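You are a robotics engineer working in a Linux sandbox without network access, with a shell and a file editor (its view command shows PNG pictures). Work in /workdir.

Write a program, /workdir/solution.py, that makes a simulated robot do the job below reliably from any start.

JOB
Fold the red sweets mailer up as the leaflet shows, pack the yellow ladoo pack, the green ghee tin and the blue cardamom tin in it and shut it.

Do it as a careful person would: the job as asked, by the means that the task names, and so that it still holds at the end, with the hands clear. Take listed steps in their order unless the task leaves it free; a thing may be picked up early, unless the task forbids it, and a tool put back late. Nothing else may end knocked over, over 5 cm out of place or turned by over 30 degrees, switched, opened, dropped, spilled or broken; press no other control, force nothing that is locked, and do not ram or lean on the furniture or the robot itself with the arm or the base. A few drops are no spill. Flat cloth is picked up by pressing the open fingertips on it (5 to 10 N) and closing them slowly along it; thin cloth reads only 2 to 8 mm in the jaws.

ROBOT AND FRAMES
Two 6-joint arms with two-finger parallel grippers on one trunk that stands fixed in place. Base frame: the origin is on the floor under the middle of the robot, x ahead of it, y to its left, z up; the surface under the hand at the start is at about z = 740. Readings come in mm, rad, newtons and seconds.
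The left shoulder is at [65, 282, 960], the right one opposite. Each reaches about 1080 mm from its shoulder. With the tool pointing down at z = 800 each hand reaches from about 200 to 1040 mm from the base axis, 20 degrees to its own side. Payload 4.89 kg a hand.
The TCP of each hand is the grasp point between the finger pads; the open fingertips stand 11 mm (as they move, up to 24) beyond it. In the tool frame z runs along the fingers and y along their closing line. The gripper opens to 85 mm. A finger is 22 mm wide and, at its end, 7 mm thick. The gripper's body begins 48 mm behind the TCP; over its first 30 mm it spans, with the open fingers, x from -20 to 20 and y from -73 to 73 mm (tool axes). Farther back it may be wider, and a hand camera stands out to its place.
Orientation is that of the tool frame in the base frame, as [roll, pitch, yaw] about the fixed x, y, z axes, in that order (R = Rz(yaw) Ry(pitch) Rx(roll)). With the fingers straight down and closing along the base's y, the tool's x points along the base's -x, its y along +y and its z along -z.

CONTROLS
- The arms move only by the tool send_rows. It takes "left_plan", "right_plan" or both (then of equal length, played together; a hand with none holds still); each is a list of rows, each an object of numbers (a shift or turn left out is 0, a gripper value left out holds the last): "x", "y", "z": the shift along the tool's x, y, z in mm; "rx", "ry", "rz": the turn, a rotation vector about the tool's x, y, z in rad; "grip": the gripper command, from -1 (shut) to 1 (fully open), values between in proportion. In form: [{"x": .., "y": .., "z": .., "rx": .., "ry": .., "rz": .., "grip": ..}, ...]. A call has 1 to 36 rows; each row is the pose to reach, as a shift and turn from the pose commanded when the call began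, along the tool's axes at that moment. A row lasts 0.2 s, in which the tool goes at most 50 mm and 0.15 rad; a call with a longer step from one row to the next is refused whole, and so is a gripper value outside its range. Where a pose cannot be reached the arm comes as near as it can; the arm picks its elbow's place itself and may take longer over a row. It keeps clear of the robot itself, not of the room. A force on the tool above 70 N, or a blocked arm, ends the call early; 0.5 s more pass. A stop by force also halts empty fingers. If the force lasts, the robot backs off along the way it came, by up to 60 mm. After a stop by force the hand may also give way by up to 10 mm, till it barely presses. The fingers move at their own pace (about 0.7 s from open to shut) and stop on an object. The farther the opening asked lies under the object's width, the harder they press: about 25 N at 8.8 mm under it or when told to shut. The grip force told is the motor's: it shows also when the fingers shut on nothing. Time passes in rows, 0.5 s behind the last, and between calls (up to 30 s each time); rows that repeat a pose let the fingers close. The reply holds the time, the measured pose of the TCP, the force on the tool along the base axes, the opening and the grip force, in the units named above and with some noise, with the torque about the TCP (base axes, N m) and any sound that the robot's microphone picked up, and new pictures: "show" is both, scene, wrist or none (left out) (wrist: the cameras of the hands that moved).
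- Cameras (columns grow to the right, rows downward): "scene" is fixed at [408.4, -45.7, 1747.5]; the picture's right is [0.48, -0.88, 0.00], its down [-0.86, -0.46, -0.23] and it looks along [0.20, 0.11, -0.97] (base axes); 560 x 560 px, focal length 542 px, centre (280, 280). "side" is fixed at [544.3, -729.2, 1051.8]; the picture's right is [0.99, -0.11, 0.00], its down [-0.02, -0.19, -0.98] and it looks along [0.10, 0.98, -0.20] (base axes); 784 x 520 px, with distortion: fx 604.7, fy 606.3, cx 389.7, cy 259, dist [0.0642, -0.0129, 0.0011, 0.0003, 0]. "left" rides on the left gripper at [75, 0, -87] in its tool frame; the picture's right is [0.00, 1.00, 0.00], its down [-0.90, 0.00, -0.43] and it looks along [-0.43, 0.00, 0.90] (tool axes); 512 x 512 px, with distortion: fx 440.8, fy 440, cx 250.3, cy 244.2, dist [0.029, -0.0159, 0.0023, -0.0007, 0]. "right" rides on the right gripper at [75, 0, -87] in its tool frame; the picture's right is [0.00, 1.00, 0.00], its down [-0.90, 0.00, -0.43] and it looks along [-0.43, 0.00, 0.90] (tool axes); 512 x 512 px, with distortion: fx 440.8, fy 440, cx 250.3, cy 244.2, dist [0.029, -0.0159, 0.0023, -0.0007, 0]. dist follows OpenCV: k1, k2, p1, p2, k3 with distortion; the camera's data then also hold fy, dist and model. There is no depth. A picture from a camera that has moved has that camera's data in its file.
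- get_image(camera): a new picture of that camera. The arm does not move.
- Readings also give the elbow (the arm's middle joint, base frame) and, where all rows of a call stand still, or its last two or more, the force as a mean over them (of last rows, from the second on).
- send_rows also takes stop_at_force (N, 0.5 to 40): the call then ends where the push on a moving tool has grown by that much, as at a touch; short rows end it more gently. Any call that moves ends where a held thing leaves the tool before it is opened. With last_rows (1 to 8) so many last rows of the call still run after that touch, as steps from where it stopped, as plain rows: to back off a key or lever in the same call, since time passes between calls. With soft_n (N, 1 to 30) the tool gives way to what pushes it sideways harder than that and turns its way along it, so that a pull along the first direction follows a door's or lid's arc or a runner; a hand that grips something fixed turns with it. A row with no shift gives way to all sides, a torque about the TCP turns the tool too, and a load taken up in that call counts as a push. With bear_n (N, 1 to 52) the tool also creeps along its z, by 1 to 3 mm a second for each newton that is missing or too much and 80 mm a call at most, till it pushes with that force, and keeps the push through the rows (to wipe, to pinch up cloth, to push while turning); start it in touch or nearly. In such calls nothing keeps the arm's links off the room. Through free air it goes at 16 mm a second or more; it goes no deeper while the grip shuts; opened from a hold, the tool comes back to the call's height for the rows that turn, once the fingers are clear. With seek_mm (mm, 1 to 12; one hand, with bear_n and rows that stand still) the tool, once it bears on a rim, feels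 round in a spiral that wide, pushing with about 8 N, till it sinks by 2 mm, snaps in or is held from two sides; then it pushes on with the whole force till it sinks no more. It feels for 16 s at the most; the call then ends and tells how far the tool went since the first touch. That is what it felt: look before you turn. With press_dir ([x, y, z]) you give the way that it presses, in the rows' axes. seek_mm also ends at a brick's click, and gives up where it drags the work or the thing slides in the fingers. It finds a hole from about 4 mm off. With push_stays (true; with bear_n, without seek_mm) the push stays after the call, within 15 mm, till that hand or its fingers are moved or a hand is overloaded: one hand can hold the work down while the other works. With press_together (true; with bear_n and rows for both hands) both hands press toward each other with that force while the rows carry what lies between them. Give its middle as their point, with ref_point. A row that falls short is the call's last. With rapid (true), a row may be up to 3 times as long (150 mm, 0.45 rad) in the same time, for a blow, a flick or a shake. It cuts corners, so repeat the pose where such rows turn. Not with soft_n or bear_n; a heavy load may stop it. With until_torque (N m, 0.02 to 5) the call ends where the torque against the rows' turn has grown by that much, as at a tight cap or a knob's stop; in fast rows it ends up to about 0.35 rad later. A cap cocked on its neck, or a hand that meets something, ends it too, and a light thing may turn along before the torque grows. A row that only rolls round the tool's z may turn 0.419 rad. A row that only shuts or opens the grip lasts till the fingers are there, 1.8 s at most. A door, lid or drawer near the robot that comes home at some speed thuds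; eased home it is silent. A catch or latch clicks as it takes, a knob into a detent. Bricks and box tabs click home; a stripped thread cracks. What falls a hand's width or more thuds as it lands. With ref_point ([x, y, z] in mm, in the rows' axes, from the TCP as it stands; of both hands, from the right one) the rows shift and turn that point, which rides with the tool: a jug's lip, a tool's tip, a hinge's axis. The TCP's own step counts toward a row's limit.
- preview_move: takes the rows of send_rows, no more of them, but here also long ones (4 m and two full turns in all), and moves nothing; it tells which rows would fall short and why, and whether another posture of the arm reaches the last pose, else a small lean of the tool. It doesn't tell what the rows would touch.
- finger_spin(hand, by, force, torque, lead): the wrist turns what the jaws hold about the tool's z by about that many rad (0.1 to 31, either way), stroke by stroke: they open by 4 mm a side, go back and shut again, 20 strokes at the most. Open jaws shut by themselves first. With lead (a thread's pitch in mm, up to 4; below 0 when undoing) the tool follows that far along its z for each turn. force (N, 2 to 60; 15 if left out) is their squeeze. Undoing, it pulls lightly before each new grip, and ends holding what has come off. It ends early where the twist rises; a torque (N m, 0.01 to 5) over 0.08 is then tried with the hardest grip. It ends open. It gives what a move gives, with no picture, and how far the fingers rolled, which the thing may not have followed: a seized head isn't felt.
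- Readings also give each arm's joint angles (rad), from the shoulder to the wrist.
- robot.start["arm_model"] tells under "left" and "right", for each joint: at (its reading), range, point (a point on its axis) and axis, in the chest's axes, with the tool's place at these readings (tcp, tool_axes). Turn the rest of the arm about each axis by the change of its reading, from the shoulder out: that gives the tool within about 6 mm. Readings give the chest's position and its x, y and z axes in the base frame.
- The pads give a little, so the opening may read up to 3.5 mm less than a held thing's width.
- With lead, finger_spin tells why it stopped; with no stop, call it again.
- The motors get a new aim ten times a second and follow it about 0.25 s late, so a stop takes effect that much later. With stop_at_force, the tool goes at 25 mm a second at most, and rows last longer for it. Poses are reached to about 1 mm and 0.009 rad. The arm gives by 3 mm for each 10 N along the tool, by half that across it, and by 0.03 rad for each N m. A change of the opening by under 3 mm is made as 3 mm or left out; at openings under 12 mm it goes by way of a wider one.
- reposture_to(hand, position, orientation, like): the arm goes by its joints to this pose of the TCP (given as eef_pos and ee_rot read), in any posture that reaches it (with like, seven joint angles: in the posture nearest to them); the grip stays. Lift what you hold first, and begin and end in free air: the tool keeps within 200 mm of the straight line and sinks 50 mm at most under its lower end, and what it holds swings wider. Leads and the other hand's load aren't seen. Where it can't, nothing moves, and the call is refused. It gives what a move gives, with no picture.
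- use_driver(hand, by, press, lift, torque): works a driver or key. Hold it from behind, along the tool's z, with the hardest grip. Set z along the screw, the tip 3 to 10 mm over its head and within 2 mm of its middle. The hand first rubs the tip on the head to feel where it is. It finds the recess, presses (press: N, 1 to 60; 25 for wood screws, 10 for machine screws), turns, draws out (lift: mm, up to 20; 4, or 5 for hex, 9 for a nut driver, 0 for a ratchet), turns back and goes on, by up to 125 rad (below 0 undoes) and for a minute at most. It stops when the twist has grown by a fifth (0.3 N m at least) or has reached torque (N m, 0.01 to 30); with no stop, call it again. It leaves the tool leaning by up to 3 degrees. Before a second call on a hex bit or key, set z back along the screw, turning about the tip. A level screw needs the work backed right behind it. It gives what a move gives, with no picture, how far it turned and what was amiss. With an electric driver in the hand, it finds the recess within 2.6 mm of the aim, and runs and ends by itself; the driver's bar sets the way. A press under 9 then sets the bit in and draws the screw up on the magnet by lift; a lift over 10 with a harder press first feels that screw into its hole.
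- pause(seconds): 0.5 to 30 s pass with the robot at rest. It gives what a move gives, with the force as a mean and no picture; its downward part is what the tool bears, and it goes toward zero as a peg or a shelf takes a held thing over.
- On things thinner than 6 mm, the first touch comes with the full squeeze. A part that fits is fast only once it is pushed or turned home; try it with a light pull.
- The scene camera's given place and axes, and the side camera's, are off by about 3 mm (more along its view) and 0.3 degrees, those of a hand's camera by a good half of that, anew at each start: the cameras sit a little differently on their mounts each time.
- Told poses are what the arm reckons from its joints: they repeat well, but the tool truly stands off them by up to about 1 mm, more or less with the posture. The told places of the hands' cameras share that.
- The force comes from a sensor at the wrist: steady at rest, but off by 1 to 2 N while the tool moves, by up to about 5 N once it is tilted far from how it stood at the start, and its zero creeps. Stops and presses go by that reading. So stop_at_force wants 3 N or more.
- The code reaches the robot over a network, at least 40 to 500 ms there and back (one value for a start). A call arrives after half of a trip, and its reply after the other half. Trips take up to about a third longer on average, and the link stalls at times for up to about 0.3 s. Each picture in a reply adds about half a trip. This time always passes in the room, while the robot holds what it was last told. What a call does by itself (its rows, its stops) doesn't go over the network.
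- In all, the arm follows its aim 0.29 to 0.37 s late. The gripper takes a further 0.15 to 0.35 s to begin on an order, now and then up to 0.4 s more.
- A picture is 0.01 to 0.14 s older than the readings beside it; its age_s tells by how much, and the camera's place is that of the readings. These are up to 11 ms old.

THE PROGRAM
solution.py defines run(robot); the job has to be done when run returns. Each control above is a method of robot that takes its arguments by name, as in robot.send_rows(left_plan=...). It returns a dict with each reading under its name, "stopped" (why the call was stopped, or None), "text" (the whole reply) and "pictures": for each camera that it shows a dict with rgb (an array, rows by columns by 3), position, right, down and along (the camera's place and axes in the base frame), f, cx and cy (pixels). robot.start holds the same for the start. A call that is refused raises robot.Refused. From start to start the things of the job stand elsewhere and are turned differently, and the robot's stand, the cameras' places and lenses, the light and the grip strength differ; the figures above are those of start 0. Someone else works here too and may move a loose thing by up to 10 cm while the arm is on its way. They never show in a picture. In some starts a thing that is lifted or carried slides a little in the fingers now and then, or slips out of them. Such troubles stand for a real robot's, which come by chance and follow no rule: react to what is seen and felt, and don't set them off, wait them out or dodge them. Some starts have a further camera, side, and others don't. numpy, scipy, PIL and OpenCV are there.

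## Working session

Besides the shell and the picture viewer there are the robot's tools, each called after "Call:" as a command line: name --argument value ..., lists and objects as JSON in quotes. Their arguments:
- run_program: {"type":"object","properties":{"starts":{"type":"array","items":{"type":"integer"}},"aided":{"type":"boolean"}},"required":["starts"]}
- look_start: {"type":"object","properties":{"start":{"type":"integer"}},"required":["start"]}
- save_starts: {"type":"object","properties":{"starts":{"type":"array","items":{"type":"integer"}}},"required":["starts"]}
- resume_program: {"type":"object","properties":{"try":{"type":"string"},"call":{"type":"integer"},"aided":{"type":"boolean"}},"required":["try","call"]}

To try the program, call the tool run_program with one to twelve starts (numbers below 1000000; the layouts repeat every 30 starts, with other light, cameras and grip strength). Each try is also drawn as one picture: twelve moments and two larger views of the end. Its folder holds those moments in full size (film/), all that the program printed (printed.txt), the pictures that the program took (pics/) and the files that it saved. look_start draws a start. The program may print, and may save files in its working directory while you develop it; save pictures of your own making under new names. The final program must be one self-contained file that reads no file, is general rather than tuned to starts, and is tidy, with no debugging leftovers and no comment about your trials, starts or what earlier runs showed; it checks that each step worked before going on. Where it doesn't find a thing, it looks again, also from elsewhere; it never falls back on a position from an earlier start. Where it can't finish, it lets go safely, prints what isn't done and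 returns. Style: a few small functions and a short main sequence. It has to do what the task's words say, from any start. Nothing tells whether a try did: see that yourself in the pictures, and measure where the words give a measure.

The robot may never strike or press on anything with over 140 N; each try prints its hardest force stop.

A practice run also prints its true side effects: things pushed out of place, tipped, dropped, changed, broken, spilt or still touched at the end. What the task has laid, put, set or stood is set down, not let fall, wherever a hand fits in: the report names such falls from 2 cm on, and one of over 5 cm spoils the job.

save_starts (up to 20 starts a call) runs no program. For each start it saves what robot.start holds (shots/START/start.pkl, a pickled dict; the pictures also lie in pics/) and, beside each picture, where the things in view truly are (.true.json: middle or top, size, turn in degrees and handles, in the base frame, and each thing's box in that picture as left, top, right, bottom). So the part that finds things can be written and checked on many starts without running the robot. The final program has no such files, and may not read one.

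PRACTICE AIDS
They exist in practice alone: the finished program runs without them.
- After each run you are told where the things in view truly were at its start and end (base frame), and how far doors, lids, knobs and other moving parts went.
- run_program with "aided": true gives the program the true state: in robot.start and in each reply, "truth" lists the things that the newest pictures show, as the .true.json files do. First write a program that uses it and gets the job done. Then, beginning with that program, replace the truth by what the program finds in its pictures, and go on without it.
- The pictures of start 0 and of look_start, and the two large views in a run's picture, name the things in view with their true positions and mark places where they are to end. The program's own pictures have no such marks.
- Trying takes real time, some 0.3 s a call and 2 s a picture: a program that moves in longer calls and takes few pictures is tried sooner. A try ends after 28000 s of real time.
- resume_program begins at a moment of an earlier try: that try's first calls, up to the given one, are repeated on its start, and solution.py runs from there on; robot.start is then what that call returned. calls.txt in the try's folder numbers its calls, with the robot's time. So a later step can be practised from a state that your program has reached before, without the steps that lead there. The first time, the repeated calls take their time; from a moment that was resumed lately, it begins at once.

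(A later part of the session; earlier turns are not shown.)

Call:
run_program --starts '[95,92,94,96,98,99,102,103,106,107]' --aided true

```text
start 95: the program ran to its end; ended at 777 s after 385 calls; force stops 0; side effects: none; picture: runs/066_start95/film.png
truly, at the start (base frame, mm): red sweets mailer middle [439.0, 138.0, 753.0], turned -90.0 degrees; yellow ladoo pack middle [607.0, -160.0, 770.0], turned 36.0 degrees; red sweets mailer inside top [443.0, 138.0, 755.0], turned -90.0 degrees; green ghee tin middle [496.0, -148.0, 770.0], turned 122.0 degrees; blue cardamom tin middle [432.0, -302.0, 759.0], turned 179.0 degrees; red sweets mailer left back ear middle [527.0, 255.0, 753.0], turned to 0.0 degrees (shut 90.0, open 0.0); red sweets mailer back wall middle [529.0, 139.0, 753.0], turned to -0.0 degrees (shut 90.0, open 0.0); red sweets mailer left outer wall middle [438.0, 263.0, 753.0], turned to 0.0 degrees (shut 90.0, open 0.0); red sweets mailer left lid wing middle [618.0, 245.0, 753.0], turned to 0.0 degrees (shut 90.0, open 0.0); red sweets mailer left wall top middle [437.0, 298.0, 753.0], turned to -0.0 degrees (shut 90.0, open 0.0); red sweets mailer right inner wall middle [440.0, -56.0, 753.0], turned to -0.0 degrees (shut 90.0, open 0.0); red sweets mailer lid middle [618.0, 139.0, 753.0], turned to 0.0 degrees (shut 90.0, open 0.0); red sweets mailer left inner wall middle [437.0, 332.0, 753.0], turned to -0.0 degrees (shut 90.0, open 0.0); red sweets mailer right wall top middle [440.0, -22.0, 753.0], turned to -0.0 degrees (shut 90.0, open 0.0); pale packing board middle [522.0, 64.0, 746.0], turned -90.0 degrees; red sweets mailer left front ear middle [348.0, 253.0, 753.0], turned to -0.0 degrees (shut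 90.0, open 0.0)
truly, at the end (base frame, mm): red sweets mailer middle [603.0, 136.0, 753.0], turned -88.0 degrees; yellow ladoo pack middle [605.0, 134.0, 773.0], turned 2.0 degrees; red sweets mailer inside top [607.0, 136.0, 755.0], turned -88.0 degrees; green ghee tin middle [592.0, 186.0, 773.0], turned 124.0 degrees; blue cardamom tin middle [595.0, 86.0, 770.0], turned -7.0 degrees; red sweets mailer right wall top middle [606.0, 46.0, 816.0], turned to 92.5 degrees (shut 90.0, open 0.0); red sweets mailer left wall top middle [601.0, 226.0, 816.0], turned to 91.5 degrees (shut 90.0, open 0.0); red sweets mailer right outer wall middle [606.0, 43.0, 785.0], turned to 89.6 degrees (shut 90.0, open 0.0); red sweets mailer right lid wing middle [606.0, 54.0, 791.0], turned to 89.0 degrees (shut 90.0, open 0.0); red sweets mailer left outer wall middle [601.0, 230.0, 785.0], turned to 89.6 degrees (shut 90.0, open 0.0); red sweets mailer right front ear middle [572.0, 45.0, 784.0], turned to 89.5 degrees (shut 90.0, open 0.0); red sweets mailer right inner wall middle [605.0, 50.0, 785.0], turned to 86.8 degrees (shut 90.0, open 0.0); red sweets mailer right back ear middle [638.0, 47.0, 783.0], turned to 89.5 degrees (shut 90.0, open 0.0); red sweets mailer left lid wing middle [602.0, 219.0, 791.0], turned to 89.0 degrees (shut 90.0, open 0.0); red sweets mailer left inner wall middle [601.0, 223.0, 785.0], turned to 87.8 degrees (shut 90.0, open 0.0); red sweets mailer left front ear middle [568.0, 225.0, 784.0], turned to 89.5 degrees (shut 90.0, open 0.0)
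truly, parts that move: red sweets mailer left back ear turns from 90 (shut) to 0 (open) degrees: 0 at the start, 0 to 169.9 on the way, 89.5 at the end; red sweets mailer back wall turns from 90 (shut) to 0 (open) degrees: -0 at the start, -0 to 91.2 on the way, 91.1 at the end; red sweets mailer left outer wall turns from 90 (shut) to 0 (open) degrees: 0 at the start, 0 to 90.4 on the way, 89.6 at the end; red sweets mailer left lid wing turns from 90 (shut) to 0 (open) degrees: 0 at the start, -0.8 to 96.1 on the way, 89 at the end; red sweets mailer left wall top turns from 90 (shut) to 0 (open) degrees: -0 at the start, -0 to 93.9 on the way, 91.5 at the end; red sweets mailer right inner wall turns from 90 (shut) to 0 (open) degrees: -0 at the start, -0 to 100.7 on the way, 86.8 at the end; red sweets mailer lid turns from 90 (shut) to 0 (open) degrees: 0 at the start, -40.3 to 91.2 on the way, 91.2 at the end; red sweets mailer left inner wall turns from 90 (shut) to 0 (open) degrees: -0 at the start, -0 to 118.7 on the way, 87.8 at the end

start 92: the program ran to its end; ended at 684 s after 324 calls; force stops 0; side effects: none; picture: runs/066_start92/film.png
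truly, at the start (base frame, mm): red sweets mailer middle [530.0, 260.0, 753.0], turned -82.0 degrees; yellow ladoo pack middle [688.0, -162.0, 770.0], turned -65.0 degrees; red sweets mailer inside top [534.0, 260.0, 755.0], turned -82.0 degrees; green ghee tin middle [545.0, -219.0, 770.0], turned 60.0 degrees; blue cardamom tin middle [419.0, -77.0, 767.0], turned -25.0 degrees; red sweets mailer lid middle [707.0, 285.0, 753.0], turned to 0.0 degrees (shut 90.0, open 0.0); red sweets mailer tuck flap middle [792.0, 296.0, 753.0], turned to 0.0 degrees (shut 90.0, open 0.0); red sweets mailer left lid wing middle [693.0, 389.0, 753.0], turned to 0.0 degrees (shut 90.0, open 0.0); red sweets mailer back wall middle [619.0, 272.0, 753.0], turned to -0.0 degrees (shut 90.0, open 0.0); red sweets mailer right lid wing middle [723.0, 180.0, 753.0], turned to 0.0 degrees (shut 90.0, open 0.0); red sweets mailer left back ear middle [602.0, 387.0, 753.0], turned to 0.0 degrees (shut 90.0, open 0.0); red sweets mailer right back ear middle [634.0, 157.0, 753.0], turned to 0.0 degrees (shut 90.0, open 0.0); teal t-shirt middle [928.0, 440.0, 775.0], its own corners (two of the hem, then the upper outer ends) [[847.0, 445.0, 742.0], [923.0, 463.0, 741.0], [944.0, 342.0, 741.0], [867.0, 513.0, 743.0]], the middle of its top edge [1020.0, 387.0, 742.0], 17% lying open; red sweets mailer left outer wall middle [512.0, 384.0, 753.0], turned to -0.0 degrees (shut 90.0, open 0.0); red sweets mailer left wall top middle [508.0, 418.0, 753.0], turned to -0.0 degrees (shut 90.0, open 0.0); pale packing board middle [586.0, 114.0, 746.0], turned -90.0 degrees
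truly, at the end (base frame, mm): red sweets mailer middle [604.0, 143.0, 753.0], turned -89.0 degrees; yellow ladoo pack middle [606.0, 140.0, 773.0], turned 0.0 degrees; red sweets mailer inside top [608.0, 143.0, 755.0], turned -89.0 degrees; green ghee tin middle [593.0, 192.0, 773.0], turned 61.0 degrees; blue cardamom tin middle [595.0, 91.0, 770.0], turned -24.0 degrees; red sweets mailer right wall top middle [605.0, 53.0, 816.0], turned to 92.2 degrees (shut 90.0, open 0.0); red sweets mailer left wall top middle [603.0, 233.0, 816.0], turned to 91.5 degrees (shut 90.0, open 0.0); red sweets mailer right outer wall middle [605.0, 50.0, 785.0], turned to 89.6 degrees (shut 90.0, open 0.0); red sweets mailer right lid wing middle [606.0, 61.0, 791.0], turned to 89.0 degrees (shut 90.0, open 0.0); red sweets mailer left outer wall middle [603.0, 237.0, 785.0], turned to 89.6 degrees (shut 90.0, open 0.0); red sweets mailer right inner wall middle [605.0, 57.0, 785.0], turned to 87.2 degrees (shut 90.0, open 0.0); red sweets mailer right front ear middle [572.0, 53.0, 784.0], turned to 89.5 degrees (shut 90.0, open 0.0); red sweets mailer right back ear middle [637.0, 54.0, 783.0], turned to 89.5 degrees (shut 90.0, open 0.0); red sweets mailer left lid wing middle [603.0, 226.0, 791.0], turned to 89.0 degrees (shut 90.0, open 0.0); red sweets mailer left inner wall middle [603.0, 230.0, 785.0], turned to 87.9 degrees (shut 90.0, open 0.0); red sweets mailer left front ear middle [570.0, 233.0, 784.0], turned to 89.5 degrees (shut 90.0, open 0.0)
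truly, parts that move: red sweets mailer lid turns from 90 (shut) to 0 (open) degrees: 0 at the start, -45.5 to 91.2 on the way, 91.2 at the end; red sweets mailer tuck flap turns from 90 (shut) to 0 (open) degrees: 0 at the start, 0 to 117 on the way, 88.4 at the end; red sweets mailer left lid wing turns from 90 (shut) to 0 (open) degrees: 0 at the start, 0 to 96.9 on the way, 89 at the end; red sweets mailer back wall turns from 90 (shut) to 0 (open) degrees: -0 at the start, -0 to 91.3 on the way, 91.1 at the end; red sweets mailer right lid wing turns from 90 (shut) to 0 (open) degrees: 0 at the start, -0.6 to 95.2 on the way, 89 at the end; red sweets mailer left back ear turns from 90 (shut) to 0 (open) degrees: 0 at the start, 0 to 171 on the way, 89.5 at the end; red sweets mailer right back ear turns from 90 (shut) to 0 (open) degrees: 0 at the start, 0 to 172 on the way, 89.5 at the end; red sweets mailer left outer wall turns from 90 (shut) to 0 (open) degrees: -0 at the start, -0 to 90.4 on the way, 89.6 at the end

start 94: the program ran to its end; ended at 713 s after 342 calls; force stops 0; side effects: none; picture: runs/066_start94/film.png
truly, at the start (base frame, mm): red sweets mailer middle [449.0, 128.0, 753.0], turned -91.0 degrees; yellow ladoo pack middle [557.0, -266.0, 770.0], turned 72.0 degrees; red sweets mailer inside top [453.0, 127.0, 755.0], turned -91.0 degrees; green ghee tin middle [398.0, -222.0, 770.0], turned 42.0 degrees; blue cardamom tin middle [441.0, -142.0, 767.0], turned 105.0 degrees; red sweets mailer left lid wing middle [631.0, 230.0, 753.0], turned to 0.0 degrees (shut 90.0, open 0.0); red sweets mailer left back ear middle [540.0, 242.0, 753.0], turned to 0.0 degrees (shut 90.0, open 0.0); red sweets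 mailer lid middle [629.0, 125.0, 753.0], turned to 0.0 degrees (shut 90.0, open 0.0); red sweets mailer tuck flap middle [714.0, 123.0, 753.0], turned to 0.0 degrees (shut 90.0, open 0.0); red sweets mailer back wall middle [540.0, 126.0, 753.0], turned to -0.0 degrees (shut 90.0, open 0.0); teal t-shirt middle [878.0, 390.0, 775.0], its own corners (two of the hem, then the upper outer ends) [[797.0, 395.0, 742.0], [873.0, 413.0, 741.0], [894.0, 292.0, 741.0], [817.0, 463.0, 743.0]], the middle of its top edge [970.0, 337.0, 742.0], 17% lying open; red sweets mailer left wall top middle [452.0, 287.0, 753.0], turned to -0.0 degrees (shut 90.0, open 0.0); red sweets mailer left outer wall middle [451.0, 252.0, 753.0], turned to 0.0 degrees (shut 90.0, open 0.0); red sweets mailer right inner wall middle [446.0, -67.0, 753.0], turned to -0.0 degrees (shut 90.0, open 0.0); red sweets mailer left inner wall middle [452.0, 322.0, 753.0], turned to -0.0 degrees (shut 90.0, open 0.0); red sweets mailer right wall top middle [447.0, -32.0, 753.0], turned to -0.0 degrees (shut 90.0, open 0.0)
truly, at the end (base frame, mm): red sweets mailer middle [603.0, 123.0, 753.0], turned -90.0 degrees; yellow ladoo pack middle [603.0, 121.0, 773.0], turned 0.0 degrees; red sweets mailer inside top [607.0, 123.0, 755.0], turned -90.0 degrees; green ghee tin middle [593.0, 171.0, 773.0], turned 41.0 degrees; blue cardamom tin middle [594.0, 72.0, 770.0], turned 175.0 degrees; red sweets mailer right wall top middle [604.0, 33.0, 816.0], turned to 92.3 degrees (shut 90.0, open 0.0); red sweets mailer left wall top middle [603.0, 213.0, 816.0], turned to 91.5 degrees (shut 90.0, open 0.0); red sweets mailer right outer wall middle [604.0, 30.0, 785.0], turned to 89.6 degrees (shut 90.0,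 open 0.0); red sweets mailer left outer wall middle [603.0, 217.0, 785.0], turned to 89.6 degrees (shut 90.0, open 0.0); red sweets mailer right lid wing middle [604.0, 41.0, 791.0], turned to 89.0 degrees (shut 90.0, open 0.0); red sweets mailer right inner wall middle [604.0, 37.0, 785.0], turned to 87.0 degrees (shut 90.0, open 0.0); red sweets mailer right front ear middle [571.0, 33.0, 784.0], turned to 89.5 degrees (shut 90.0, open 0.0); red sweets mailer right back ear middle [636.0, 33.0, 783.0], turned to 89.5 degrees (shut 90.0, open 0.0); red sweets mailer left lid wing middle [603.0, 206.0, 791.0], turned to 89.0 degrees (shut 90.0, open 0.0); red sweets mailer left inner wall middle [603.0, 210.0, 785.0], turned to 87.8 degrees (shut 90.0, open 0.0); red sweets mailer left front ear middle [570.0, 213.0, 784.0], turned to 89.5 degrees (shut 90.0, open 0.0)
truly, parts that move: red sweets mailer left lid wing turns from 90 (shut) to 0 (open) degrees: 0 at the start, -0.4 to 96.5 on the way, 89 at the end; red sweets mailer left back ear turns from 90 (shut) to 0 (open) degrees: 0 at the start, 0 to 170.3 on the way, 89.5 at the end; red sweets mailer lid turns from 90 (shut) to 0 (open) degrees: 0 at the start, -49.3 to 91.2 on the way, 91.2 at the end; red sweets mailer tuck flap turns from 90 (shut) to 0 (open) degrees: 0 at the start, -0.4 to 116.8 on the way, 88.4 at the end; red sweets mailer back wall turns from 90 (shut) to 0 (open) degrees: -0 at the start, -0 to 92.3 on the way, 91.1 at the end; red sweets mailer left wall top turns from 90 (shut) to 0 (open) degrees: -0 at the start, -0 to 93.8 on the way, 91.5 at the end; red sweets mailer left outer wall turns from 90 (shut) to 0 (open) degrees: 0 at the start, 0 to 90.4 on the way, 89.6 at the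 end; red sweets mailer right inner wall turns from 90 (shut) to 0 (open) degrees: -0 at the start, -0 to 110.3 on the way, 87 at the end

start 96: the program ran to its end; ended at 692 s after 349 calls; force stops 0; side effects: none; picture: runs/066_start96/film.png
truly, at the start (base frame, mm): red sweets mailer middle [481.0, 203.0, 753.0], turned -79.0 degrees; yellow ladoo pack middle [660.0, -119.0, 770.0], turned -103.0 degrees; red sweets mailer inside top [485.0, 204.0, 755.0], turned -79.0 degrees; green ghee tin middle [457.0, -211.0, 770.0], turned 139.0 degrees; blue cardamom tin middle [439.0, -107.0, 767.0], turned 79.0 degrees; red sweets mailer left lid wing middle [638.0, 341.0, 753.0], turned to 0.0 degrees (shut 90.0, open 0.0); red sweets mailer left back ear middle [547.0, 334.0, 753.0], turned to 0.0 degrees (shut 90.0, open 0.0); red sweets mailer lid middle [658.0, 237.0, 753.0], turned to 0.0 degrees (shut 90.0, open 0.0); red sweets mailer tuck flap middle [741.0, 253.0, 753.0], turned to 0.0 degrees (shut 90.0, open 0.0); red sweets mailer back wall middle [570.0, 220.0, 753.0], turned to -0.0 degrees (shut 90.0, open 0.0); red sweets mailer left outer wall middle [458.0, 326.0, 753.0], turned to 0.0 degrees (shut 90.0, open 0.0); red sweets mailer left wall top middle [451.0, 360.0, 753.0], turned to -0.0 degrees (shut 90.0, open 0.0); red sweets mailer left inner wall middle [444.0, 393.0, 753.0], turned to -0.0 degrees (shut 90.0, open 0.0); red sweets mailer right lid wing middle [678.0, 134.0, 753.0], turned to 0.0 degrees (shut 90.0, open 0.0); red sweets mailer right back ear middle [591.0, 106.0, 753.0], turned to 0.0 degrees (shut 90.0, open 0.0); pale packing board middle [578.0, 116.0, 746.0], turned -90.0 degrees
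truly, at the end (base frame, mm): red sweets mailer middle [600.0, 142.0, 753.0], turned -90.0 degrees; yellow ladoo pack middle [604.0, 138.0, 773.0], turned 180.0 degrees; red sweets mailer inside top [604.0, 142.0, 755.0], turned -90.0 degrees; green ghee tin middle [592.0, 190.0, 773.0], turned 139.0 degrees; blue cardamom tin middle [595.0, 88.0, 770.0], turned 82.0 degrees; red sweets mailer right wall top middle [600.0, 52.0, 817.0], turned to 90.3 degrees (shut 90.0, open 0.0); red sweets mailer left wall top middle [599.0, 233.0, 816.0], turned to 91.5 degrees (shut 90.0, open 0.0); red sweets mailer right outer wall middle [600.0, 49.0, 785.0], turned to 89.6 degrees (shut 90.0, open 0.0); red sweets mailer left outer wall middle [599.0, 236.0, 785.0], turned to 89.6 degrees (shut 90.0, open 0.0); red sweets mailer right lid wing middle [601.0, 60.0, 791.0], turned to 89.0 degrees (shut 90.0, open 0.0); red sweets mailer right inner wall middle [600.0, 56.0, 785.0], turned to 89.0 degrees (shut 90.0, open 0.0); red sweets mailer right front ear middle [567.0, 52.0, 784.0], turned to 89.5 degrees (shut 90.0, open 0.0); red sweets mailer right back ear middle [633.0, 53.0, 783.0], turned to 89.5 degrees (shut 90.0, open 0.0); red sweets mailer left lid wing middle [600.0, 225.0, 791.0], turned to 89.0 degrees (shut 90.0, open 0.0); red sweets mailer left inner wall middle [599.0, 229.0, 785.0], turned to 87.8 degrees (shut 90.0, open 0.0); red sweets mailer left back ear middle [631.0, 233.0, 783.0], turned to 89.5 degrees (shut 90.0, open 0.0)
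truly, parts that move: red sweets mailer left lid wing turns from 90 (shut) to 0 (open) degrees: 0 at the start, -0.6 to 95.9 on the way, 89 at the end; red sweets mailer left back ear turns from 90 (shut) to 0 (open) degrees: 0 at the start, 0 to 170.4 on the way, 89.5 at the end; red sweets mailer lid turns from 90 (shut) to 0 (open) degrees: 0 at the start, -50.9 to 91.2 on the way, 91.1 at the end; red sweets mailer tuck flap turns from 90 (shut) to 0 (open) degrees: 0 at the start, -0.4 to 118.2 on the way, 88.4 at the end; red sweets mailer back wall turns from 90 (shut) to 0 (open) degrees: -0 at the start, -0 to 92.3 on the way, 91.2 at the end; red sweets mailer left outer wall turns from 90 (shut) to 0 (open) degrees: 0 at the start, 0 to 90.5 on the way, 89.6 at the end; red sweets mailer left wall top turns from 90 (shut) to 0 (open) degrees: -0 at the start, -0 to 94 on the way, 91.5 at the end; red sweets mailer left inner wall turns from 90 (shut) to 0 (open) degrees: -0 at the start, -0 to 127.9 on the way, 87.8 at the end

start 98: the program ran to its end; ended at 728 s after 356 calls; force stops 0; side effects: none; picture: runs/066_start98/film.png
truly, at the start (base frame, mm): red sweets mailer middle [441.0, 75.0, 753.0], turned -90.0 degrees; yellow ladoo pack middle [386.0, -352.0, 768.0], turned -128.0 degrees; red sweets mailer inside top [445.0, 75.0, 755.0], turned -90.0 degrees; green ghee tin middle [553.0, -235.0, 770.0], turned -86.0 degrees; blue cardamom tin middle [539.0, -327.0, 767.0], turned 112.0 degrees; red sweets mailer back wall middle [532.0, 75.0, 753.0], turned to -0.0 degrees (shut 90.0, open 0.0); red sweets mailer lid middle [620.0, 75.0, 753.0], turned to 0.0 degrees (shut 90.0, open 0.0); red sweets mailer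 left back ear middle [530.0, 191.0, 753.0], turned to 0.0 degrees (shut 90.0, open 0.0); pale packing board middle [524.0, 0.0, 746.0], turned -90.0 degrees; red sweets mailer left lid wing middle [621.0, 180.0, 753.0], turned to 0.0 degrees (shut 90.0, open 0.0); red sweets mailer right back ear middle [530.0, -41.0, 753.0], turned to 0.0 degrees (shut 90.0, open 0.0); red sweets mailer right lid wing middle [621.0, -30.0, 753.0], turned to 0.0 degrees (shut 90.0, open 0.0); red sweets mailer tuck flap middle [706.0, 75.0, 753.0], turned to 0.0 degrees (shut 90.0, open 0.0); red sweets mailer left outer wall middle [441.0, 200.0, 753.0], turned to 0.0 degrees (shut 90.0, open 0.0); red sweets mailer right outer wall middle [441.0, -50.0, 753.0], turned to 0.0 degrees (shut 90.0, open 0.0); red sweets mailer left wall top middle [441.0, 235.0, 753.0], turned to -0.0 degrees (shut 90.0, open 0.0)
truly, at the end (base frame, mm): red sweets mailer middle [604.0, 69.0, 753.0], turned -90.0 degrees; yellow ladoo pack middle [609.0, 66.0, 773.0], turned -180.0 degrees; red sweets mailer inside top [608.0, 69.0, 755.0], turned -90.0 degrees; green ghee tin middle [596.0, 117.0, 773.0], turned -86.0 degrees; blue cardamom tin middle [597.0, 17.0, 770.0], turned 112.0 degrees; red sweets mailer right wall top middle [604.0, -21.0, 816.0], turned to 92.8 degrees (shut 90.0, open 0.0); red sweets mailer left wall top middle [603.0, 160.0, 816.0], turned to 91.4 degrees (shut 90.0, open 0.0); red sweets mailer right outer wall middle [604.0, -24.0, 785.0], turned to 89.6 degrees (shut 90.0, open 0.0); red sweets mailer left outer wall middle [603.0, 163.0, 785.0], turned to 89.6 degrees (shut 90.0, open 0.0); red sweets mailer right lid wing middle [605.0, -13.0, 791.0], turned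 to 89.0 degrees (shut 90.0, open 0.0); red sweets mailer right inner wall middle [604.0, -17.0, 785.0], turned to 86.6 degrees (shut 90.0, open 0.0); red sweets mailer right front ear middle [571.0, -21.0, 784.0], turned to 89.5 degrees (shut 90.0, open 0.0); red sweets mailer right back ear middle [636.0, -21.0, 783.0], turned to 89.5 degrees (shut 90.0, open 0.0); red sweets mailer left lid wing middle [604.0, 152.0, 791.0], turned to 89.0 degrees (shut 90.0, open 0.0); red sweets mailer left inner wall middle [604.0, 156.0, 785.0], turned to 87.9 degrees (shut 90.0, open 0.0); red sweets mailer left front ear middle [570.0, 159.0, 784.0], turned to 89.5 degrees (shut 90.0, open 0.0)
truly, parts that move: red sweets mailer back wall turns from 90 (shut) to 0 (open) degrees: -0 at the start, -0 to 92.3 on the way, 91.1 at the end; red sweets mailer lid turns from 90 (shut) to 0 (open) degrees: 0 at the start, -50.2 to 91.2 on the way, 91.2 at the end; red sweets mailer left back ear turns from 90 (shut) to 0 (open) degrees: 0 at the start, 0 to 172 on the way, 89.5 at the end; red sweets mailer left lid wing turns from 90 (shut) to 0 (open) degrees: 0 at the start, -0.4 to 96.3 on the way, 89 at the end; red sweets mailer right back ear turns from 90 (shut) to 0 (open) degrees: 0 at the start, 0 to 170.2 on the way, 89.5 at the end; red sweets mailer right lid wing turns from 90 (shut) to 0 (open) degrees: 0 at the start, -0.3 to 96.5 on the way, 89 at the end; red sweets mailer tuck flap turns from 90 (shut) to 0 (open) degrees: 0 at the start, -0.4 to 118 on the way, 88.4 at the end; red sweets mailer left outer wall turns from 90 (shut) to 0 (open) degrees: 0 at the start, 0 to 90.5 on the way, 89.6 at the end

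start 99: the program ran to its end; ended at 889 s after 393 calls; force stops 0; side effects: none; picture: runs/066_start99/film.png
truly, at the start (base frame, mm): red sweets mailer middle [549.0, 118.0, 753.0], turned -90.0 degrees; yellow ladoo pack middle [602.0, -255.0, 770.0], turned -43.0 degrees; red sweets mailer inside top [553.0, 118.0, 755.0], turned -90.0 degrees; green ghee tin middle [470.0, -268.0, 770.0], turned -84.0 degrees; blue cardamom tin middle [515.0, -158.0, 767.0], turned -143.0 degrees; red sweets mailer back wall middle [640.0, 118.0, 753.0], turned to -0.0 degrees (shut 90.0, open 0.0); red sweets mailer left back ear middle [638.0, 234.0, 753.0], turned to 0.0 degrees (shut 90.0, open 0.0); red sweets mailer lid middle [728.0, 118.0, 753.0], turned to 0.0 degrees (shut 90.0, open 0.0); pale packing board middle [632.0, 43.0, 746.0], turned -90.0 degrees; red sweets mailer left outer wall middle [549.0, 243.0, 753.0], turned to 0.0 degrees (shut 90.0, open 0.0); red sweets mailer left lid wing middle [729.0, 223.0, 753.0], turned to 0.0 degrees (shut 90.0, open 0.0); red sweets mailer right back ear middle [638.0, 2.0, 753.0], turned to 0.0 degrees (shut 90.0, open 0.0); red sweets mailer left wall top middle [549.0, 278.0, 753.0], turned to -0.0 degrees (shut 90.0, open 0.0); red sweets mailer front wall middle [459.0, 118.0, 753.0], turned to 0.0 degrees (shut 90.0, open 0.0); red sweets mailer right lid wing middle [729.0, 13.0, 753.0], turned to 0.0 degrees (shut 90.0, open 0.0); red sweets mailer right outer wall middle [549.0, -7.0, 753.0], turned to 0.0 degrees (shut 90.0, open 0.0)
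truly, at the end (base frame, mm): red sweets mailer middle [603.0, 120.0, 753.0], turned -88.0 degrees; yellow ladoo pack middle [606.0, 119.0, 773.0], turned 1.0 degrees; red sweets mailer inside top [607.0, 120.0, 755.0], turned -88.0 degrees; green ghee tin middle [595.0, 171.0, 773.0], turned -83.0 degrees; blue cardamom tin middle [598.0, 70.0, 770.0], turned -6.0 degrees; red sweets mailer right wall top middle [605.0, 30.0, 816.0], turned to 92.8 degrees (shut 90.0, open 0.0); red sweets mailer left wall top middle [600.0, 210.0, 816.0], turned to 91.0 degrees (shut 90.0, open 0.0); red sweets mailer right outer wall middle [605.0, 27.0, 785.0], turned to 89.6 degrees (shut 90.0, open 0.0); red sweets mailer right lid wing middle [606.0, 38.0, 791.0], turned to 89.0 degrees (shut 90.0, open 0.0); red sweets mailer left outer wall middle [600.0, 214.0, 785.0], turned to 89.6 degrees (shut 90.0, open 0.0); red sweets mailer right inner wall middle [605.0, 34.0, 785.0], turned to 86.5 degrees (shut 90.0, open 0.0); red sweets mailer right front ear middle [572.0, 29.0, 784.0], turned to 89.5 degrees (shut 90.0, open 0.0); red sweets mailer right back ear middle [637.0, 31.0, 783.0], turned to 89.5 degrees (shut 90.0, open 0.0); red sweets mailer left lid wing middle [601.0, 202.0, 791.0], turned to 89.0 degrees (shut 90.0, open 0.0); red sweets mailer left inner wall middle [600.0, 206.0, 785.0], turned to 88.4 degrees (shut 90.0, open 0.0); red sweets mailer left back ear middle [632.0, 211.0, 783.0], turned to 89.5 degrees (shut 90.0, open 0.0)
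truly, parts that move: red sweets mailer back wall turns from 90 (shut) to 0 (open) degrees: -0 at the start, -0 to 92 on the way, 91.1 at the end; red sweets mailer left back ear turns from 90 (shut) to 0 (open) degrees: 0 at the start, 0 to 170.1 on the way, 89.5 at the end; red sweets mailer lid turns from 90 (shut) to 0 (open) degrees: 0 at the start, -47.3 to 91.2 on the way, 91.2 at the end; red sweets mailer left outer wall turns from 90 (shut) to 0 (open) degrees: 0 at the start, 0 to 90.4 on the way, 89.6 at the end; red sweets mailer left lid wing turns from 90 (shut) to 0 (open) degrees: 0 at the start, -0.1 to 97.1 on the way, 89 at the end; red sweets mailer right back ear turns from 90 (shut) to 0 (open) degrees: 0 at the start, 0 to 170.4 on the way, 89.5 at the end; red sweets mailer left wall top turns from 90 (shut) to 0 (open) degrees: -0 at the start, -0 to 93.2 on the way, 91 at the end; red sweets mailer front wall turns from 90 (shut) to 0 (open) degrees: 0 at the start, 0 to 137 on the way, 89.3 at the end

start 102: the program ran to its end; ended at 165 s after 81 calls; force stops 1, the hardest at 70 N; side effects: none; picture: runs/066_start102/film.png
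truly, at the start (base frame, mm): red sweets mailer middle [441.0, 225.0, 753.0], turned -90.0 degrees; yellow ladoo pack middle [513.0, -209.0, 767.0], turned 41.0 degrees; red sweets mailer inside top [445.0, 225.0, 755.0], turned -90.0 degrees; green ghee tin middle [542.0, -9.0, 770.0], turned 4.0 degrees; blue cardamom tin middle [381.0, -73.0, 767.0], turned -95.0 degrees; red sweets mailer left back ear middle [530.0, 341.0, 753.0], turned to 0.0 degrees (shut 90.0, open 0.0); red sweets mailer left outer wall middle [441.0, 350.0, 753.0], turned to 0.0 degrees (shut 90.0, open 0.0); red sweets mailer left wall top middle [441.0, 385.0, 753.0], turned to -0.0 degrees (shut 90.0, open 0.0); red sweets mailer left inner wall middle [441.0, 419.0, 753.0], turned to -0.0 degrees (shut 90.0, open 0.0); red sweets mailer left lid wing middle [621.0, 330.0, 753.0], turned to 0.0 degrees (shut 90.0, open 0.0); red sweets mailer back wall middle [532.0, 225.0, 753.0], turned to -0.0 degrees (shut 90.0, open 0.0); red sweets mailer left front ear middle [352.0, 341.0, 753.0], turned to -0.0 degrees (shut 90.0, open 0.0); red sweets mailer lid middle [620.0, 225.0, 753.0], turned to 0.0 degrees (shut 90.0, open 0.0); red sweets mailer right inner wall middle [441.0, 31.0, 753.0], turned to -0.0 degrees (shut 90.0, open 0.0); red sweets mailer front wall middle [351.0, 225.0, 753.0], turned to 0.0 degrees (shut 90.0, open 0.0); pale packing board middle [524.0, 150.0, 746.0], turned -90.0 degrees
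truly, at the end (base frame, mm): red sweets mailer middle [469.0, 181.0, 753.0], turned -89.0 degrees; yellow ladoo pack middle [513.0, -209.0, 767.0], turned 41.0 degrees; red sweets mailer inside top [473.0, 181.0, 755.0], turned -89.0 degrees; green ghee tin middle [564.0, -105.0, 770.0], turned 4.0 degrees; blue cardamom tin middle [366.0, -86.0, 767.0], turned -96.0 degrees; red sweets mailer back wall middle [559.0, 183.0, 753.0], turned to -0.0 degrees (shut 90.0, open 0.0); red sweets mailer front wall middle [378.0, 179.0, 754.0], turned to 0.0 degrees (shut 90.0, open 0.0); pale packing board middle [524.0, 150.0, 746.0], turned -90.0 degrees; red sweets mailer left outer wall middle [466.0, 306.0, 754.0], turned to 0.0 degrees (shut 90.0, open 0.0); red sweets mailer left back ear middle [555.0, 299.0, 754.0], turned to 0.0 degrees (shut 90.0, open 0.0); red sweets mailer right front ear middle [382.0, 63.0, 754.0], turned to 0.0 degrees (shut 90.0, open 0.0); red sweets mailer left wall top middle [465.0, 341.0, 754.0], turned to 0.0 degrees (shut 90.0, open 0.0); red sweets mailer left front ear middle [377.0, 295.0, 754.0], turned to 0.0 degrees (shut 90.0, open 0.0); red sweets mailer lid middle [648.0, 185.0, 753.0], turned to 0.0 degrees (shut 90.0, open 0.0); red sweets mailer left inner wall middle [465.0, 375.0, 754.0], turned to 0.0 degrees (shut 90.0, open 0.0); red sweets mailer right outer wall middle [471.0, 56.0, 754.0], turned to 0.0 degrees (shut 90.0, open 0.0)
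truly, parts that move: red sweets mailer left back ear turns from 90 (shut) to 0 (open) degrees: 0 at the start, 0 to 0.1 on the way, 0 at the end; red sweets mailer left outer wall turns from 90 (shut) to 0 (open) degrees: 0 at the start, 0 to 0.1 on the way, 0 at the end; red sweets mailer left wall top turns from 90 (shut) to 0 (open) degrees: -0 at the start, -0 to -0 on the way, 0 at the end; red sweets mailer left inner wall turns from 90 (shut) to 0 (open) degrees: -0 at the start, -0 to -0 on the way, 0 at the end; red sweets mailer left lid wing turns from 90 (shut) to 0 (open) degrees: 0 at the start, 0 to 0 on the way, 0 at the end; red sweets mailer back wall turns from 90 (shut) to 0 (open) degrees: -0 at the start, -0 to -0 on the way, -0 at the end; red sweets mailer left front ear turns from 90 (shut) to 0 (open) degrees: -0 at the start, -0 to -0 on the way, 0 at the end; red sweets mailer lid turns from 90 (shut) to 0 (open) degrees: 0 at the start, 0 to 0 on the way, 0 at the end
not done: a hand was stopped on its way (stopped in row 7 (left hand): the force on the tool passed its limit at 70 N (the readings are from after the stop); the commanded pose is now the measured one)

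start 103: the program ran to its end; ended at 785 s after 377 calls; force stops 0; side effects: none; picture: runs/066_start103/film.png
truly, at the start (base frame, mm): red sweets mailer middle [502.0, 209.0, 753.0], turned -81.0 degrees; yellow ladoo pack middle [421.0, -193.0, 770.0], turned -111.0 degrees; red sweets mailer inside top [506.0, 210.0, 755.0], turned -81.0 degrees; green ghee tin middle [664.0, -198.0, 770.0], turned -169.0 degrees; blue cardamom tin middle [666.0, -93.0, 767.0], turned -33.0 degrees; red sweets mailer back wall middle [591.0, 224.0, 753.0], turned to -0.0 degrees (shut 90.0, open 0.0); red sweets mailer lid middle [679.0, 238.0, 753.0], turned to 0.0 degrees (shut 90.0, open 0.0); red sweets mailer left back ear middle [571.0, 338.0, 753.0], turned to 0.0 degrees (shut 90.0, open 0.0); red sweets mailer left lid wing middle [663.0, 342.0, 753.0], turned to 0.0 degrees (shut 90.0, open 0.0); red sweets mailer right back ear middle [608.0, 109.0, 753.0], turned to 0.0 degrees (shut 90.0, open 0.0); red sweets mailer right lid wing middle [696.0, 134.0, 753.0], turned to 0.0 degrees (shut 90.0, open 0.0); red sweets mailer tuck flap middle [763.0, 251.0, 753.0], turned to 0.0 degrees (shut 90.0, open 0.0); pale packing board middle [585.0, 76.0, 746.0], turned -88.0 degrees; red sweets mailer left outer wall middle [482.0, 333.0, 753.0], turned to -0.0 degrees (shut 90.0, open 0.0); red sweets mailer right outer wall middle [521.0, 86.0, 753.0], turned to 0.0 degrees (shut 90.0, open 0.0); red sweets mailer left wall top middle [477.0, 367.0, 753.0], turned to -0.0 degrees (shut 90.0, open 0.0)
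truly, at the end (base frame, mm): red sweets mailer middle [606.0, 143.0, 753.0], turned -89.0 degrees; yellow ladoo pack middle [611.0, 141.0, 773.0], turned -180.0 degrees; red sweets mailer inside top [610.0, 143.0, 755.0], turned -89.0 degrees; green ghee tin middle [596.0, 193.0, 773.0], turned -169.0 degrees; blue cardamom tin middle [597.0, 92.0, 770.0], turned -31.0 degrees; red sweets mailer right wall top middle [607.0, 53.0, 817.0], turned to 89.9 degrees (shut 90.0, open 0.0); red sweets mailer left wall top middle [605.0, 233.0, 816.0], turned to 91.4 degrees (shut 90.0, open 0.0); red sweets mailer right outer wall middle [607.0, 50.0, 785.0], turned to 89.6 degrees (shut 90.0, open 0.0); red sweets mailer right lid wing middle [607.0, 61.0, 791.0], turned to 89.0 degrees (shut 90.0, open 0.0); red sweets mailer left outer wall middle [605.0, 237.0, 785.0], turned to 89.6 degrees (shut 90.0, open 0.0); red sweets mailer right inner wall middle [607.0, 57.0, 786.0], turned to 89.5 degrees (shut 90.0, open 0.0); red sweets mailer right front ear middle [574.0, 53.0, 784.0], turned to 89.5 degrees (shut 90.0, open 0.0); red sweets mailer right back ear middle [639.0, 53.0, 783.0], turned to 89.5 degrees (shut 90.0, open 0.0); red sweets mailer left lid wing middle [606.0, 226.0, 791.0], turned to 89.0 degrees (shut 90.0, open 0.0); red sweets mailer left inner wall middle [605.0, 230.0, 785.0], turned to 87.9 degrees (shut 90.0, open 0.0); red sweets mailer left front ear middle [572.0, 233.0, 784.0], turned to 89.5 degrees (shut 90.0, open 0.0)
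truly, parts that move: red sweets mailer back wall turns from 90 (shut) to 0 (open) degrees: -0 at the start, -0 to 91.2 on the way, 91.2 at the end; red sweets mailer lid turns from 90 (shut) to 0 (open) degrees: 0 at the start, -46.4 to 91.2 on the way, 91.1 at the end; red sweets mailer left back ear turns from 90 (shut) to 0 (open) degrees: 0 at the start, 0 to 171.1 on the way, 89.5 at the end; red sweets mailer left lid wing turns from 90 (shut) to 0 (open) degrees: 0 at the start, -0.1 to 96.2 on the way, 89 at the end; red sweets mailer right back ear turns from 90 (shut) to 0 (open) degrees: 0 at the start, 0 to 169.8 on the way, 89.5 at the end; red sweets mailer right lid wing turns from 90 (shut) to 0 (open) degrees: 0 at the start, 0 to 96.5 on the way, 89 at the end; red sweets mailer tuck flap turns from 90 (shut) to 0 (open) degrees: 0 at the start, 0 to 116.2 on the way, 88.4 at the end; red sweets mailer left outer wall turns from 90 (shut) to 0 (open) degrees: -0 at the start, -0 to 90.5 on the way, 89.6 at the end

start 106: the program ran to its end; ended at 649 s after 347 calls; force stops 0; side effects: none; picture: runs/066_start106/film.png
truly, at the start (base frame, mm): red sweets mailer middle [521.0, 274.0, 753.0], turned -112.0 degrees; yellow ladoo pack middle [494.0, -62.0, 770.0], turned 170.0 degrees; red sweets mailer inside top [525.0, 272.0, 755.0], turned -112.0 degrees; green ghee tin middle [684.0, -180.0, 770.0], turned -72.0 degrees; blue cardamom tin middle [439.0, -196.0, 767.0], turned -163.0 degrees; red sweets mailer back wall middle [605.0, 240.0, 753.0], turned to -0.0 degrees (shut 90.0, open 0.0); red sweets mailer left back ear middle [647.0, 349.0, 753.0], turned to 0.0 degrees (shut 90.0, open 0.0); red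 sweets mailer left outer wall middle [567.0, 390.0, 753.0], turned to 0.0 degrees (shut 90.0, open 0.0); red sweets mailer lid middle [688.0, 208.0, 753.0], turned to 0.0 degrees (shut 90.0, open 0.0); red sweets mailer left wall top middle [580.0, 422.0, 753.0], turned to -0.0 degrees (shut 90.0, open 0.0); red sweets mailer front wall middle [437.0, 307.0, 753.0], turned to 0.0 degrees (shut 90.0, open 0.0); red sweets mailer left lid wing middle [727.0, 305.0, 753.0], turned to 0.0 degrees (shut 90.0, open 0.0); red sweets mailer right back ear middle [561.0, 133.0, 753.0], turned to 0.0 degrees (shut 90.0, open 0.0); red sweets mailer right outer wall middle [475.0, 158.0, 753.0], turned to 0.0 degrees (shut 90.0, open 0.0); red sweets mailer left front ear middle [481.0, 415.0, 753.0], turned to -0.0 degrees (shut 90.0, open 0.0); pale packing board middle [583.0, 132.0, 746.0], turned -92.0 degrees
truly, at the end (base frame, mm): red sweets mailer middle [596.0, 143.0, 753.0], turned -90.0 degrees; yellow ladoo pack middle [599.0, 140.0, 773.0], turned 179.0 degrees; red sweets mailer inside top [600.0, 143.0, 755.0], turned -90.0 degrees; green ghee tin middle [590.0, 192.0, 773.0], turned -73.0 degrees; blue cardamom tin middle [590.0, 93.0, 770.0], turned -164.0 degrees; red sweets mailer right wall top middle [596.0, 53.0, 816.0], turned to 92.8 degrees (shut 90.0, open 0.0); red sweets mailer left wall top middle [596.0, 233.0, 816.0], turned to 91.4 degrees (shut 90.0, open 0.0); red sweets mailer right outer wall middle [596.0, 50.0, 785.0], turned to 89.6 degrees (shut 90.0, open 0.0); red sweets mailer right lid wing middle [597.0, 61.0, 791.0], turned to 89.0 degrees (shut 90.0, open 0.0); red sweets mailer right inner wall middle [596.0, 57.0, 785.0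], turned to 86.5 degrees (shut 90.0, open 0.0); red sweets mailer right front ear middle [563.0, 53.0, 784.0], turned to 89.5 degrees (shut 90.0, open 0.0); red sweets mailer left outer wall middle [596.0, 237.0, 785.0], turned to 89.6 degrees (shut 90.0, open 0.0); red sweets mailer right back ear middle [629.0, 53.0, 783.0], turned to 89.5 degrees (shut 90.0, open 0.0); red sweets mailer left lid wing middle [597.0, 225.0, 791.0], turned to 89.0 degrees (shut 90.0, open 0.0); red sweets mailer left inner wall middle [596.0, 229.0, 785.0], turned to 87.9 degrees (shut 90.0, open 0.0); red sweets mailer left front ear middle [563.0, 233.0, 784.0], turned to 89.5 degrees (shut 90.0, open 0.0)
truly, parts that move: red sweets mailer back wall turns from 90 (shut) to 0 (open) degrees: -0 at the start, -0 to 92.3 on the way, 91.2 at the end; red sweets mailer left back ear turns from 90 (shut) to 0 (open) degrees: 0 at the start, 0 to 170.2 on the way, 89.5 at the end; red sweets mailer left outer wall turns from 90 (shut) to 0 (open) degrees: 0 at the start, 0 to 90.5 on the way, 89.6 at the end; red sweets mailer lid turns from 90 (shut) to 0 (open) degrees: 0 at the start, -44.7 to 91.2 on the way, 91.2 at the end; red sweets mailer left wall top turns from 90 (shut) to 0 (open) degrees: -0 at the start, -0 to 93.9 on the way, 91.4 at the end; red sweets mailer front wall turns from 90 (shut) to 0 (open) degrees: 0 at the start, 0 to 137.6 on the way, 89.2 at the end; red sweets mailer left lid wing turns from 90 (shut) to 0 (open) degrees: 0 at the start, 0 to 97.6 on the way, 89 at the end; red sweets mailer right back ear turns from 90 (shut) to 0 (open) degrees: 0 at the start, 0 to 171.9 on the way, 89.5 at the end

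start 107: the program ran to its end; ended at 732 s after 369 calls; force stops 0; side effects: none; picture: runs/066_start107/film.png
truly, at the start (base frame, mm): red sweets mailer middle [461.0, 222.0, 753.0], turned -105.0 degrees; yellow ladoo pack middle [599.0, -122.0, 770.0], turned 20.0 degrees; red sweets mailer inside top [465.0, 221.0, 755.0], turned -105.0 degrees; green ghee tin middle [567.0, -208.0, 764.0], turned 119.0 degrees; blue cardamom tin middle [457.0, -137.0, 767.0], turned 71.0 degrees; red sweets mailer left lid wing middle [662.0, 279.0, 753.0], turned to 0.0 degrees (shut 90.0, open 0.0); red sweets mailer lid middle [635.0, 177.0, 753.0], turned to 0.0 degrees (shut 90.0, open 0.0); red sweets mailer left back ear middle [577.0, 312.0, 753.0], turned to 0.0 degrees (shut 90.0, open 0.0); red sweets mailer tuck flap middle [717.0, 155.0, 753.0], turned to 0.0 degrees (shut 90.0, open 0.0); red sweets mailer back wall middle [549.0, 199.0, 753.0], turned to -0.0 degrees (shut 90.0, open 0.0); red sweets mailer left outer wall middle [493.0, 343.0, 753.0], turned to 0.0 degrees (shut 90.0, open 0.0); red sweets mailer left wall top middle [501.0, 377.0, 753.0], turned to -0.0 degrees (shut 90.0, open 0.0); pale packing board middle [524.0, 150.0, 746.0], turned -90.0 degrees; red sweets mailer right lid wing middle [609.0, 75.0, 753.0], turned to 0.0 degrees (shut 90.0, open 0.0); mailer leaflet middle [865.0, 54.0, 873.0], turned -91.0 degrees; red sweets mailer left inner wall middle [510.0, 410.0, 753.0], turned to -0.0 degrees (shut 90.0, open 0.0)
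truly, at the end (base frame, mm): red sweets mailer middle [606.0, 143.0, 753.0], turned -89.0 degrees; yellow ladoo pack middle [611.0, 140.0, 773.0], turned 0.0 degrees; red sweets mailer inside top [610.0, 143.0, 755.0], turned -89.0 degrees; green ghee tin middle [597.0, 193.0, 773.0], turned -47.0 degrees; blue cardamom tin middle [600.0, 92.0, 770.0], turned 72.0 degrees; red sweets mailer right wall top middle [607.0, 53.0, 816.0], turned to 92.8 degrees (shut 90.0, open 0.0); red sweets mailer left wall top middle [605.0, 234.0, 817.0], turned to 86.7 degrees (shut 90.0, open 0.0); red sweets mailer right outer wall middle [607.0, 50.0, 785.0], turned to 89.6 degrees (shut 90.0, open 0.0); red sweets mailer right lid wing middle [607.0, 61.0, 791.0], turned to 89.0 degrees (shut 90.0, open 0.0); red sweets mailer left outer wall middle [605.0, 237.0, 785.0], turned to 89.6 degrees (shut 90.0, open 0.0); red sweets mailer right front ear middle [574.0, 53.0, 784.0], turned to 89.5 degrees (shut 90.0, open 0.0); red sweets mailer right inner wall middle [607.0, 57.0, 785.0], turned to 86.5 degrees (shut 90.0, open 0.0); red sweets mailer right back ear middle [639.0, 54.0, 783.0], turned to 89.5 degrees (shut 90.0, open 0.0); red sweets mailer left lid wing middle [606.0, 226.0, 791.0], turned to 89.0 degrees (shut 90.0, open 0.0); red sweets mailer left inner wall middle [605.0, 230.0, 786.0], turned to 92.7 degrees (shut 90.0, open 0.0); red sweets mailer left front ear middle [572.0, 233.0, 784.0], turned to 89.5 degrees (shut 90.0, open 0.0)
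truly, parts that move: red sweets mailer left lid wing turns from 90 (shut) to 0 (open) degrees: 0 at the start, -0.6 to 96 on the way, 89 at the end; red sweets mailer lid turns from 90 (shut) to 0 (open) degrees: 0 at the start, -47.4 to 91.1 on the way, 91.1 at the end; red sweets mailer left back ear turns from 90 (shut) to 0 (open) degrees: 0 at the start, 0 to 169.8 on the way, 89.5 at the end; red sweets mailer tuck flap turns from 90 (shut) to 0 (open) degrees: 0 at the start, 0 to 115.2 on the way, 88.4 at the end; red sweets mailer back wall turns from 90 (shut) to 0 (open) degrees: -0 at the start, -0 to 92.2 on the way, 91.2 at the end; red sweets mailer left outer wall turns from 90 (shut) to 0 (open) degrees: 0 at the start, 0 to 90.4 on the way, 89.6 at the end; red sweets mailer left wall top turns from 90 (shut) to 0 (open) degrees: -0 at the start, -0 to 88.9 on the way, 86.7 at the end; red sweets mailer right lid wing turns from 90 (shut) to 0 (open) degrees: 0 at the start, -0.1 to 96 on the way, 89 at the end
```

```bash
cd /workdir; cut -c1-230 runs/066_start102/log.txt; tail -12 runs/066_start102/calls.txt
```

```text
   [2] sees M[441,225,753] y-90.0 t0 
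   [3] sees M[441,225,753] y-90.0 t0 
   board 55.900001525878906
   [5] sees M[441,225,753] y-90.0 t0 
   [6] sees M[441,225,753] y-90.0 t0 
   blank 77.30000305175781
   fit 91.3 [393.1, 257.9]
   [8] sees M[441,225,753] y-90.0 t0 
   room 15.9
   room -84.9
   [10] sees M[441,225,753] y-90.0 t0 
   [12] sees M[441,225,753] y-90.0 t0 
   [14] sees M[441,225,753] y-90.0 t0 
   [16] sees M[441,225,753] y-90.0 t0 
   good 11.0 [541.7, -8.3, 770.0] 0.0 [46, 46, 36]
   gap 45.2
[20] over:  | L[0,2,0] R[0,0,0]
   down [0.6, 0.1, 0.5] [0.4, 1.0, 0.5]
[24] put:  | L[0,1,0] R[1,0,0]
   room -11.1
   [26] sees M[441,225,753] y-90.0 t0 
   [28] sees M[441,225,753] y-90.0 t0 
   [30] sees M[441,225,753] y-90.0 t0 
   [32] sees M[441,225,753] y-90.0 t0 
   good 5.1 [380.2, -72.8, 767.0] 0.0 [40, 40, 30]
   gap 39.3
[36] over:  | L[0,1,0] R[0,0,0]
   down [-0.6, 0.3, 0.0] [0.4, 0.6, -0.4]
[40] put:  | L[-1,1,0] R[0,0,0]
   corner [1, 1, 0] -0.0 0.0
[42] caught:  | L[1,1,1] R[0,0,1]
[43] slid:  | L[1,2,0] R[-2,0,3]
   [46] sees M[467,181,753] y-90.0 t0 
   [47] sees M[467,181,753] y-90.0 t0 
   blank 78.9000015258789
   fit 84.8 [415.3, 231.7]
   [49] sees M[467,181,753] y-90.0 t0 
   room 16.1
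   room 8.9
   room 7.1
   [51] sees M[467,181,753] y-90.0 t0 
   [52] sees M[467,181,753] y-90.0 t0 
   [54] sees M[467,181,753] y-90.0 t0 
   [55] sees M[467,181,753] y-90.0 t0 
   [57] sees M[467,181,753] y-90.0 t0 
   [58] sees M[467,181,753] y-90.0 t0 
   fit 96.5 [230.7, 237.3]
   fit 96.5 [231.5, 239.5]
CKPT square 58 {'t': 120.0, 'mount': {1: [0.01, -0.83, -0.87, 1.03, 0.51, 0.23], -1: [0.42, -0.13, -0.73, 0.46, -0.67, 0.66]}, 'board': ([523.0, 150.0, 752.0], 0.0), 'box': ([466.3, 180.9, 752.0], 0.4)}
   [65] sees M[467,181,753] y-90.0 t0 
   fit 98.7 [41.9, 34.1]
   [65] Frame((465.9,180.6,752),0.58) error -1.1 -0.4 0.6
   loosen 12.4 [8.0, -1.1, -1.2]
   msg[75]: stopped in row 7 (left hand): the force on the tool passed its limit at 70 N (the readings are from after the stop); the commanded pose is now the measured one
[75] gave up:  | L[-1,3,3] R[0,1,1]
GAVE UP a hand was stopped on its way (stopped in row 7 (left hand): the force on the tool passed its limit at 70 N (the readings are from after the stop); the commanded pose is now the measured one)
mounts {1: [0.01, -0.83, -0.87, 1.03, 0.51, 0.23], -1: [0.42, -0.13, -0.73, 0.46, -0.67, 0.66]}
70 145.2 s send_rows
71 146.8 s send_rows
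72 148.4 s send_rows
73 150.1 s send_rows
74 151.7 s send_rows
75 154.0 s send_rows
76 155.8 s send_rows
77 157.2 s send_rows
78 159.1 s send_rows
79 161.3 s send_rows
80 162.5 s send_rows
81 164.4 s send_rows
```

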